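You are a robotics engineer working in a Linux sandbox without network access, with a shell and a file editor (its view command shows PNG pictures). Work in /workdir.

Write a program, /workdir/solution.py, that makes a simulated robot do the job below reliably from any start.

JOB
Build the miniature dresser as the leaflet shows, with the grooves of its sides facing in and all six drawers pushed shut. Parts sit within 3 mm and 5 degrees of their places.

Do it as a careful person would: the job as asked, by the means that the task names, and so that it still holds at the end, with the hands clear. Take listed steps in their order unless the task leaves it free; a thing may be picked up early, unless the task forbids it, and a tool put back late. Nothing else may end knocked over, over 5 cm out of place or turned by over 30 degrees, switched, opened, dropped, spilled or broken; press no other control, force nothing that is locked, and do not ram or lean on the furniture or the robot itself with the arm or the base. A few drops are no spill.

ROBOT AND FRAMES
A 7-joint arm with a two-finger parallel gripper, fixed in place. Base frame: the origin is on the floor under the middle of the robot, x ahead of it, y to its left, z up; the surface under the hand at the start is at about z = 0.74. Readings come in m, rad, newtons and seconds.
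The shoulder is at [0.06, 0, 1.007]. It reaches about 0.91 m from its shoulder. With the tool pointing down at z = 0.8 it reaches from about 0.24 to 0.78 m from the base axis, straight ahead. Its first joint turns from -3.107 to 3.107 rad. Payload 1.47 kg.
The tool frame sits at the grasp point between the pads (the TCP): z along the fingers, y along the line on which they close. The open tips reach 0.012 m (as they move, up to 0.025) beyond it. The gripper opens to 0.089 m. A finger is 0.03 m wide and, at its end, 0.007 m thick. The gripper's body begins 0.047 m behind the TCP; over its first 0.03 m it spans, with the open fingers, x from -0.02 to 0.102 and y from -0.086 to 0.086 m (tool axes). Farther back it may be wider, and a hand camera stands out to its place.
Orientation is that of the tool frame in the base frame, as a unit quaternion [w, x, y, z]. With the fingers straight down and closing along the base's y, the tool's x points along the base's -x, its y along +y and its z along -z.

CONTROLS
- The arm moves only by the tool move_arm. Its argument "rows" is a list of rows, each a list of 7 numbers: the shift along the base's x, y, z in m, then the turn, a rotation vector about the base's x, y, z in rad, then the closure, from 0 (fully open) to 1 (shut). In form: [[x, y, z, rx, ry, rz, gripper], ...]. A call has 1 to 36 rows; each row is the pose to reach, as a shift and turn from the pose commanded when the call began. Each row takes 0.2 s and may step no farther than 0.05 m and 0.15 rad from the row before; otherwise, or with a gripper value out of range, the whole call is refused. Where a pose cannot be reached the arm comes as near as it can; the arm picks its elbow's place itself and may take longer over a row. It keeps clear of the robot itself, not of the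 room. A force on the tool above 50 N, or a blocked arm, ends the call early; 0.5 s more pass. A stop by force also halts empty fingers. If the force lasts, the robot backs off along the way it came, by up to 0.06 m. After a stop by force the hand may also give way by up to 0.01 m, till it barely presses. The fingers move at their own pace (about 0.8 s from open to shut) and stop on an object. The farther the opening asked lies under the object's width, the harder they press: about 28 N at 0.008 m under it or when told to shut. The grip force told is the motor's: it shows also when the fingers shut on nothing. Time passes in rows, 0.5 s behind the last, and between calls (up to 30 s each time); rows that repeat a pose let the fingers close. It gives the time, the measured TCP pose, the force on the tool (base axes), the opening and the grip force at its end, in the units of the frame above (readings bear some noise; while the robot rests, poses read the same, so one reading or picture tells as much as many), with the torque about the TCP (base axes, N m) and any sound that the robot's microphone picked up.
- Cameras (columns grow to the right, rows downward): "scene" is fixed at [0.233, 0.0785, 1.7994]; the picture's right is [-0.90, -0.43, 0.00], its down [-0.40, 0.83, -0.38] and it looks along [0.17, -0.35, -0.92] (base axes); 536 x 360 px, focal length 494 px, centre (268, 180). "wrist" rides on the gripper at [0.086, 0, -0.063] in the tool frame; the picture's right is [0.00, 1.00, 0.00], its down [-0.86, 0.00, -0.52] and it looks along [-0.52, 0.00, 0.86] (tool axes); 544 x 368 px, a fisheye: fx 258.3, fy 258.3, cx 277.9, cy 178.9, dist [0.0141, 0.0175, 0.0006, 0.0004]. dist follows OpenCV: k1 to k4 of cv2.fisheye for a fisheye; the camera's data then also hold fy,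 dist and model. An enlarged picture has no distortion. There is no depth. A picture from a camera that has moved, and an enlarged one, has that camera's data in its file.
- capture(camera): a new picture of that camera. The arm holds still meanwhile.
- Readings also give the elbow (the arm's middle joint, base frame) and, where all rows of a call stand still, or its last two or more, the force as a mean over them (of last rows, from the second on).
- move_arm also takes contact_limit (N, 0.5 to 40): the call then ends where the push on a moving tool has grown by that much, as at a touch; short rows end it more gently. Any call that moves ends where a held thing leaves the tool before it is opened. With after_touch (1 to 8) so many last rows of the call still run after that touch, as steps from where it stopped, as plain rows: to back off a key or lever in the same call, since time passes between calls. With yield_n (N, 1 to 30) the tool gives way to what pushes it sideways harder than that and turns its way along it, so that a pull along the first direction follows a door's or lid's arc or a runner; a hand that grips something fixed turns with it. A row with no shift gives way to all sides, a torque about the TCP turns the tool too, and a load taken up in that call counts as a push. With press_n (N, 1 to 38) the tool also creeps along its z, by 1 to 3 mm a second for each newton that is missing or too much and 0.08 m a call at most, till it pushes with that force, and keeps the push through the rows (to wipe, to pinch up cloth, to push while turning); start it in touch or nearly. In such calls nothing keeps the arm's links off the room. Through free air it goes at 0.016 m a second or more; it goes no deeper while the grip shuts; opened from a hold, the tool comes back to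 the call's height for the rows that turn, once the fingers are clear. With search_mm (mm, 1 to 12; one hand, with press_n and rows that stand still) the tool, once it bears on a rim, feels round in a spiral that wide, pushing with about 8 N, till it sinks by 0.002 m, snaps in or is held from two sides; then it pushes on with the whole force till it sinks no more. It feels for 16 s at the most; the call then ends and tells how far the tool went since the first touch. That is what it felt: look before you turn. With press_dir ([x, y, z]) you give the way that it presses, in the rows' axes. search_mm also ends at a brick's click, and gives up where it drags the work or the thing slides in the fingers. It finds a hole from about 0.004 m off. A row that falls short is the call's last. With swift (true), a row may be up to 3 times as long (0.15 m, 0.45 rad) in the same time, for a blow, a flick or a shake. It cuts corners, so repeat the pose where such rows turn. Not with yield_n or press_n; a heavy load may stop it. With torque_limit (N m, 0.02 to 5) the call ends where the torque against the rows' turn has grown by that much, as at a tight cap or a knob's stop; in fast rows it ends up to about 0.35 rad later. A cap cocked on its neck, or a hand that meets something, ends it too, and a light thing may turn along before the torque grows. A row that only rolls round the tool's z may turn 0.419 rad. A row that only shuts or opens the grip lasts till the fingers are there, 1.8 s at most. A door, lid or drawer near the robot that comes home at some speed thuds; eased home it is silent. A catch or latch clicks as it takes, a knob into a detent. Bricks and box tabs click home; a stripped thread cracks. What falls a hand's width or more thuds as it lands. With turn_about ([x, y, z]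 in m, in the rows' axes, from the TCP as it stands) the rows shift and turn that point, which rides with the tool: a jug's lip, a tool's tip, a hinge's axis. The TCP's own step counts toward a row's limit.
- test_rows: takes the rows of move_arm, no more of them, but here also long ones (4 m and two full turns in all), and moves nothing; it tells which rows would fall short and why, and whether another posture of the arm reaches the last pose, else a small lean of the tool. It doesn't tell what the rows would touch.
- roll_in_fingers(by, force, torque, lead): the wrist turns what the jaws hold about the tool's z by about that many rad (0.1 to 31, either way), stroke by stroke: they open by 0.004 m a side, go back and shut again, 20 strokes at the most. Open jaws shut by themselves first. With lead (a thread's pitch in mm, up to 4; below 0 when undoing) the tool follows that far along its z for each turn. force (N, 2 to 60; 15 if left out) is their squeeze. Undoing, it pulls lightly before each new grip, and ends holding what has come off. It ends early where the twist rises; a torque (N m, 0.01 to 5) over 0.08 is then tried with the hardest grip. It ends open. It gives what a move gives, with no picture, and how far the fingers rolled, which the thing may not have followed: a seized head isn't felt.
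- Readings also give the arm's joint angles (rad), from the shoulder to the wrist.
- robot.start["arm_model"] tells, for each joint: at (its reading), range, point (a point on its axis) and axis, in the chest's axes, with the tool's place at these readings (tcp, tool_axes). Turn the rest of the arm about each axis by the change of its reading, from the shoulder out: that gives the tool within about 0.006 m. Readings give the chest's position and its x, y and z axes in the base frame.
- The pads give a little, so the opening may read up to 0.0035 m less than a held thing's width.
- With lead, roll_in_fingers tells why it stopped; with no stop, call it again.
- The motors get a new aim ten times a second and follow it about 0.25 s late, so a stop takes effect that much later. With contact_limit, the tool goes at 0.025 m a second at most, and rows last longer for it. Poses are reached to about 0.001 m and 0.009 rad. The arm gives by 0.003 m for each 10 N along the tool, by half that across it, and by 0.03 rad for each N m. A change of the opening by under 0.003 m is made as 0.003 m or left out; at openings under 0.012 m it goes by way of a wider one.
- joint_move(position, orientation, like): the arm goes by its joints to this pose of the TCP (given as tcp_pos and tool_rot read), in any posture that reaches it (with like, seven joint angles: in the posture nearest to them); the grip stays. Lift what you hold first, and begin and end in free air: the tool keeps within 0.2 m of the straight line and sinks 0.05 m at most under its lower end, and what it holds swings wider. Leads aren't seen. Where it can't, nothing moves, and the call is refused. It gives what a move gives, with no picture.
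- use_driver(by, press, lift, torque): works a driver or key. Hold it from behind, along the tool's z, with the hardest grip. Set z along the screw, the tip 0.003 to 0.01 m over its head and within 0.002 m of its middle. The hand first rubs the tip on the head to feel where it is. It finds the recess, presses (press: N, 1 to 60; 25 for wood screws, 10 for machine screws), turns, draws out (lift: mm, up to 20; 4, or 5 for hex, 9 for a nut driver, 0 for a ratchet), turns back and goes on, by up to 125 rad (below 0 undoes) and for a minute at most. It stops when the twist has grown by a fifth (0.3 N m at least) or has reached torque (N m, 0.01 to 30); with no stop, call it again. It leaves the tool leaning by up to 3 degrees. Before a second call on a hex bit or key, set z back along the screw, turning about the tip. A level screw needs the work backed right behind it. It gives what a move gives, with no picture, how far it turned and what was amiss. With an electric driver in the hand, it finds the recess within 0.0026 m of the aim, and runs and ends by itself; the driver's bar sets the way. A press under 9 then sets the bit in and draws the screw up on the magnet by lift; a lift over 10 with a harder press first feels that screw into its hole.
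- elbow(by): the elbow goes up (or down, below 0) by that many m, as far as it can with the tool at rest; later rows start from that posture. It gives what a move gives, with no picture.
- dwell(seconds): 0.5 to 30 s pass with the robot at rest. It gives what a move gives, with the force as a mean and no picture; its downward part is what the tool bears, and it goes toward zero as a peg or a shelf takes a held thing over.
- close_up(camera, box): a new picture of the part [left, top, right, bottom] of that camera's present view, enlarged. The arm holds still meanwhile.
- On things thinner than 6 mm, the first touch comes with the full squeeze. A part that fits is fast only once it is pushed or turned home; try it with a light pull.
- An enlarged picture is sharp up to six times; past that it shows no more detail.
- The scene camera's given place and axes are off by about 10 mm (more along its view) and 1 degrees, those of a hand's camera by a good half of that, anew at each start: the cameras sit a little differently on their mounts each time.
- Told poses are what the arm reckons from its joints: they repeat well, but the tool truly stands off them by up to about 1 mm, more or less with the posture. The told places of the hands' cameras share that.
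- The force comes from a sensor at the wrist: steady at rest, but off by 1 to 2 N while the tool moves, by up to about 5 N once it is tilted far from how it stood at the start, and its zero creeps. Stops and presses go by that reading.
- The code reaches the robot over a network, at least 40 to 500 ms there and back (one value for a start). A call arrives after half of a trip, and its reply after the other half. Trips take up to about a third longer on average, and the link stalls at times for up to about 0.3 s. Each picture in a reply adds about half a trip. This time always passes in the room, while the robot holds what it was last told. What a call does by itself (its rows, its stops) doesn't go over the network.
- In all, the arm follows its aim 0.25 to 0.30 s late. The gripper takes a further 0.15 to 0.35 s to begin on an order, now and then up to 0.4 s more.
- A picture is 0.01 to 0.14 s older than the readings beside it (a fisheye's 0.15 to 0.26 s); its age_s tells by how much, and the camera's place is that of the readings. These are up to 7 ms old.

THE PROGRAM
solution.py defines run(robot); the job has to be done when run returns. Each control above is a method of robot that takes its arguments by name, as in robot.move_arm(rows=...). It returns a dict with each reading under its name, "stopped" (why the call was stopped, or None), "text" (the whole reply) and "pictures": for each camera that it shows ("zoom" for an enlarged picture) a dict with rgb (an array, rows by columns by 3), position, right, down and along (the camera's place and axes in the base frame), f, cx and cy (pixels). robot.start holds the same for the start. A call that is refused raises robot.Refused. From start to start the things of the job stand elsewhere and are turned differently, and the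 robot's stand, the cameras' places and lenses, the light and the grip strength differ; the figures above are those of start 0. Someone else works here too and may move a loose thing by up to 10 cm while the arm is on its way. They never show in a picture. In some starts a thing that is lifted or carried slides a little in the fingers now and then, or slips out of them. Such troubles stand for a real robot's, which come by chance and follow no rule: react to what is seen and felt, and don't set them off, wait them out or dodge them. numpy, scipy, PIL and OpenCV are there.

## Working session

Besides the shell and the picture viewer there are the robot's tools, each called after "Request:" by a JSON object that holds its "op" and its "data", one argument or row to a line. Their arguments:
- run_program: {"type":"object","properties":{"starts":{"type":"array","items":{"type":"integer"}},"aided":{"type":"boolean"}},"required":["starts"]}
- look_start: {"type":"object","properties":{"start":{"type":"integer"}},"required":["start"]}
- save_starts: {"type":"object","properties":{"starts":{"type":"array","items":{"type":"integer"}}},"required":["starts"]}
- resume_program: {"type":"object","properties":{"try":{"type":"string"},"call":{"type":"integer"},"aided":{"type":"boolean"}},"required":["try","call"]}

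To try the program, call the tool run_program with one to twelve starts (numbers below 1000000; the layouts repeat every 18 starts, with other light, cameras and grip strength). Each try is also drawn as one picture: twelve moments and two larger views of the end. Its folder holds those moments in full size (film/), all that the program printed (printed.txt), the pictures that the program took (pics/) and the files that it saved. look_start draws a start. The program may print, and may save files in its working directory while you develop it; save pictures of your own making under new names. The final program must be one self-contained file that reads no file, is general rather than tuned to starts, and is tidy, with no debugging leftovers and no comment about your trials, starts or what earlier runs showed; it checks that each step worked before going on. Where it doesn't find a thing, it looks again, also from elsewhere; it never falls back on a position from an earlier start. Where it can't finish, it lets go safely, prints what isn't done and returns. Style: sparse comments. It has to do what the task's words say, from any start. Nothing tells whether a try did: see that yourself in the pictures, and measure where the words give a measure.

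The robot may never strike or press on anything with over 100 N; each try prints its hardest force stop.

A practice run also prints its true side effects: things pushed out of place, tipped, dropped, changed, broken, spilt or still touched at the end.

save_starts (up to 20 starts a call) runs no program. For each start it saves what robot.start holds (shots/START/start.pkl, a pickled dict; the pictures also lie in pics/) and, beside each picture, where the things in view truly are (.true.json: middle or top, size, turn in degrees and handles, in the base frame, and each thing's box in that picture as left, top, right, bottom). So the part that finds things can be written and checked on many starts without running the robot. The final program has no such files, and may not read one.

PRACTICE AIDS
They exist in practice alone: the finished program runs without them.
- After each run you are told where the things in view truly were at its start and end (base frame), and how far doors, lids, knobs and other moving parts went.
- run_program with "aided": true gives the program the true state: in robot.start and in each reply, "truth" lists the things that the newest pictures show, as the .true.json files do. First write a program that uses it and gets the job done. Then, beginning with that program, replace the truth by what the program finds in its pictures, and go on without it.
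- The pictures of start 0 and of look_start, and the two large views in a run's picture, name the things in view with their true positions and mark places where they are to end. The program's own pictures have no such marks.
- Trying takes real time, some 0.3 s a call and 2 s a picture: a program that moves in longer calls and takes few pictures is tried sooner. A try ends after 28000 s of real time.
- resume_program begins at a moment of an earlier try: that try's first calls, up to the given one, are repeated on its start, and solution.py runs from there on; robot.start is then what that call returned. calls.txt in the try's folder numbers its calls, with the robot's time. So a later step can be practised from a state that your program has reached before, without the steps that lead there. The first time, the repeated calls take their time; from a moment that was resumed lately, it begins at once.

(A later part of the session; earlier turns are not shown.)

View /workdir/tmp/m.png

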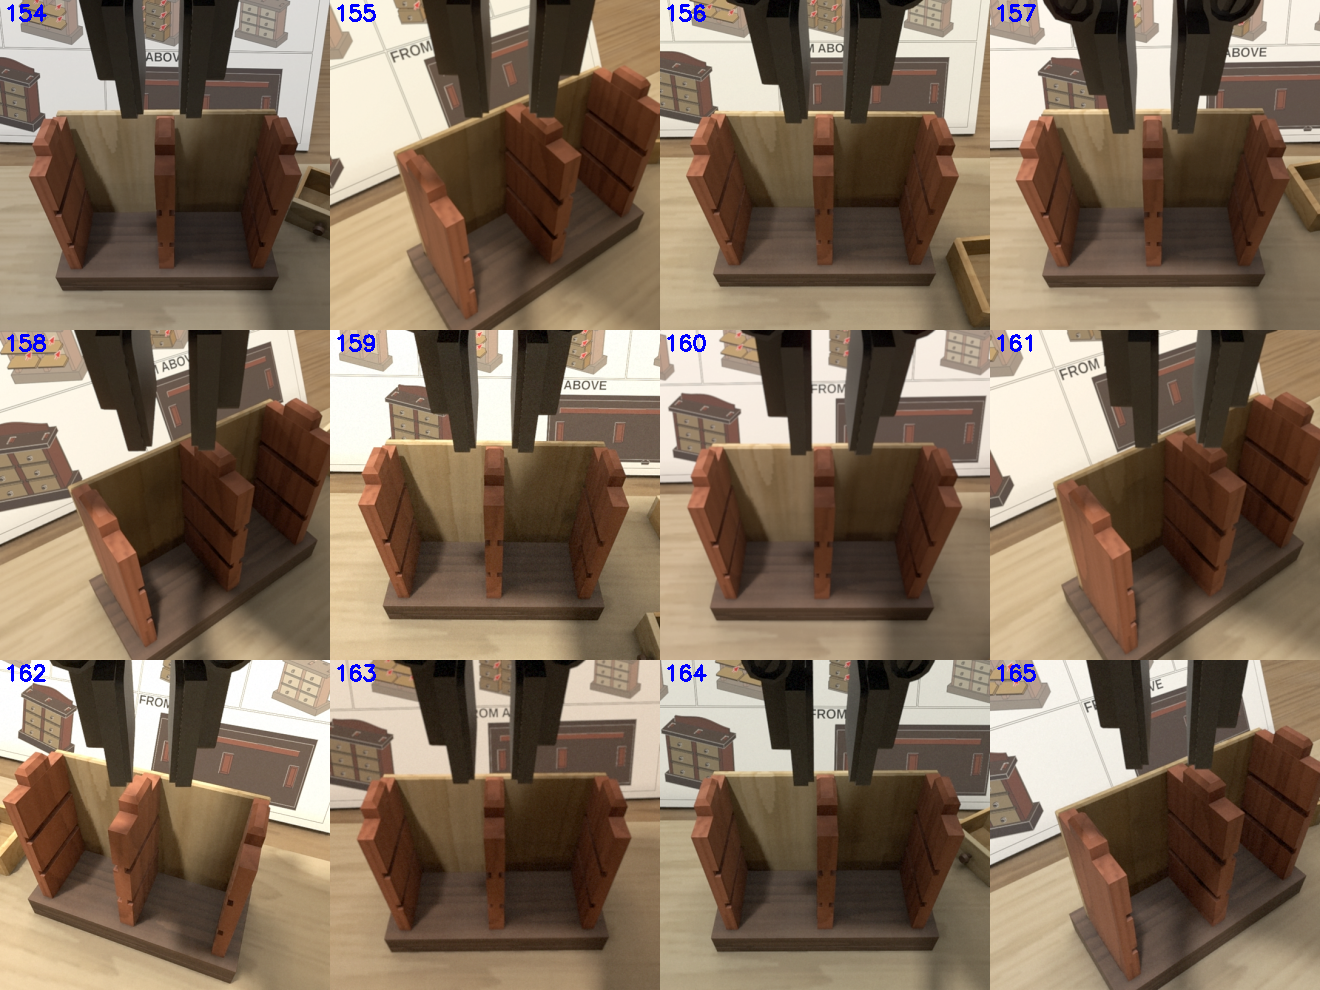

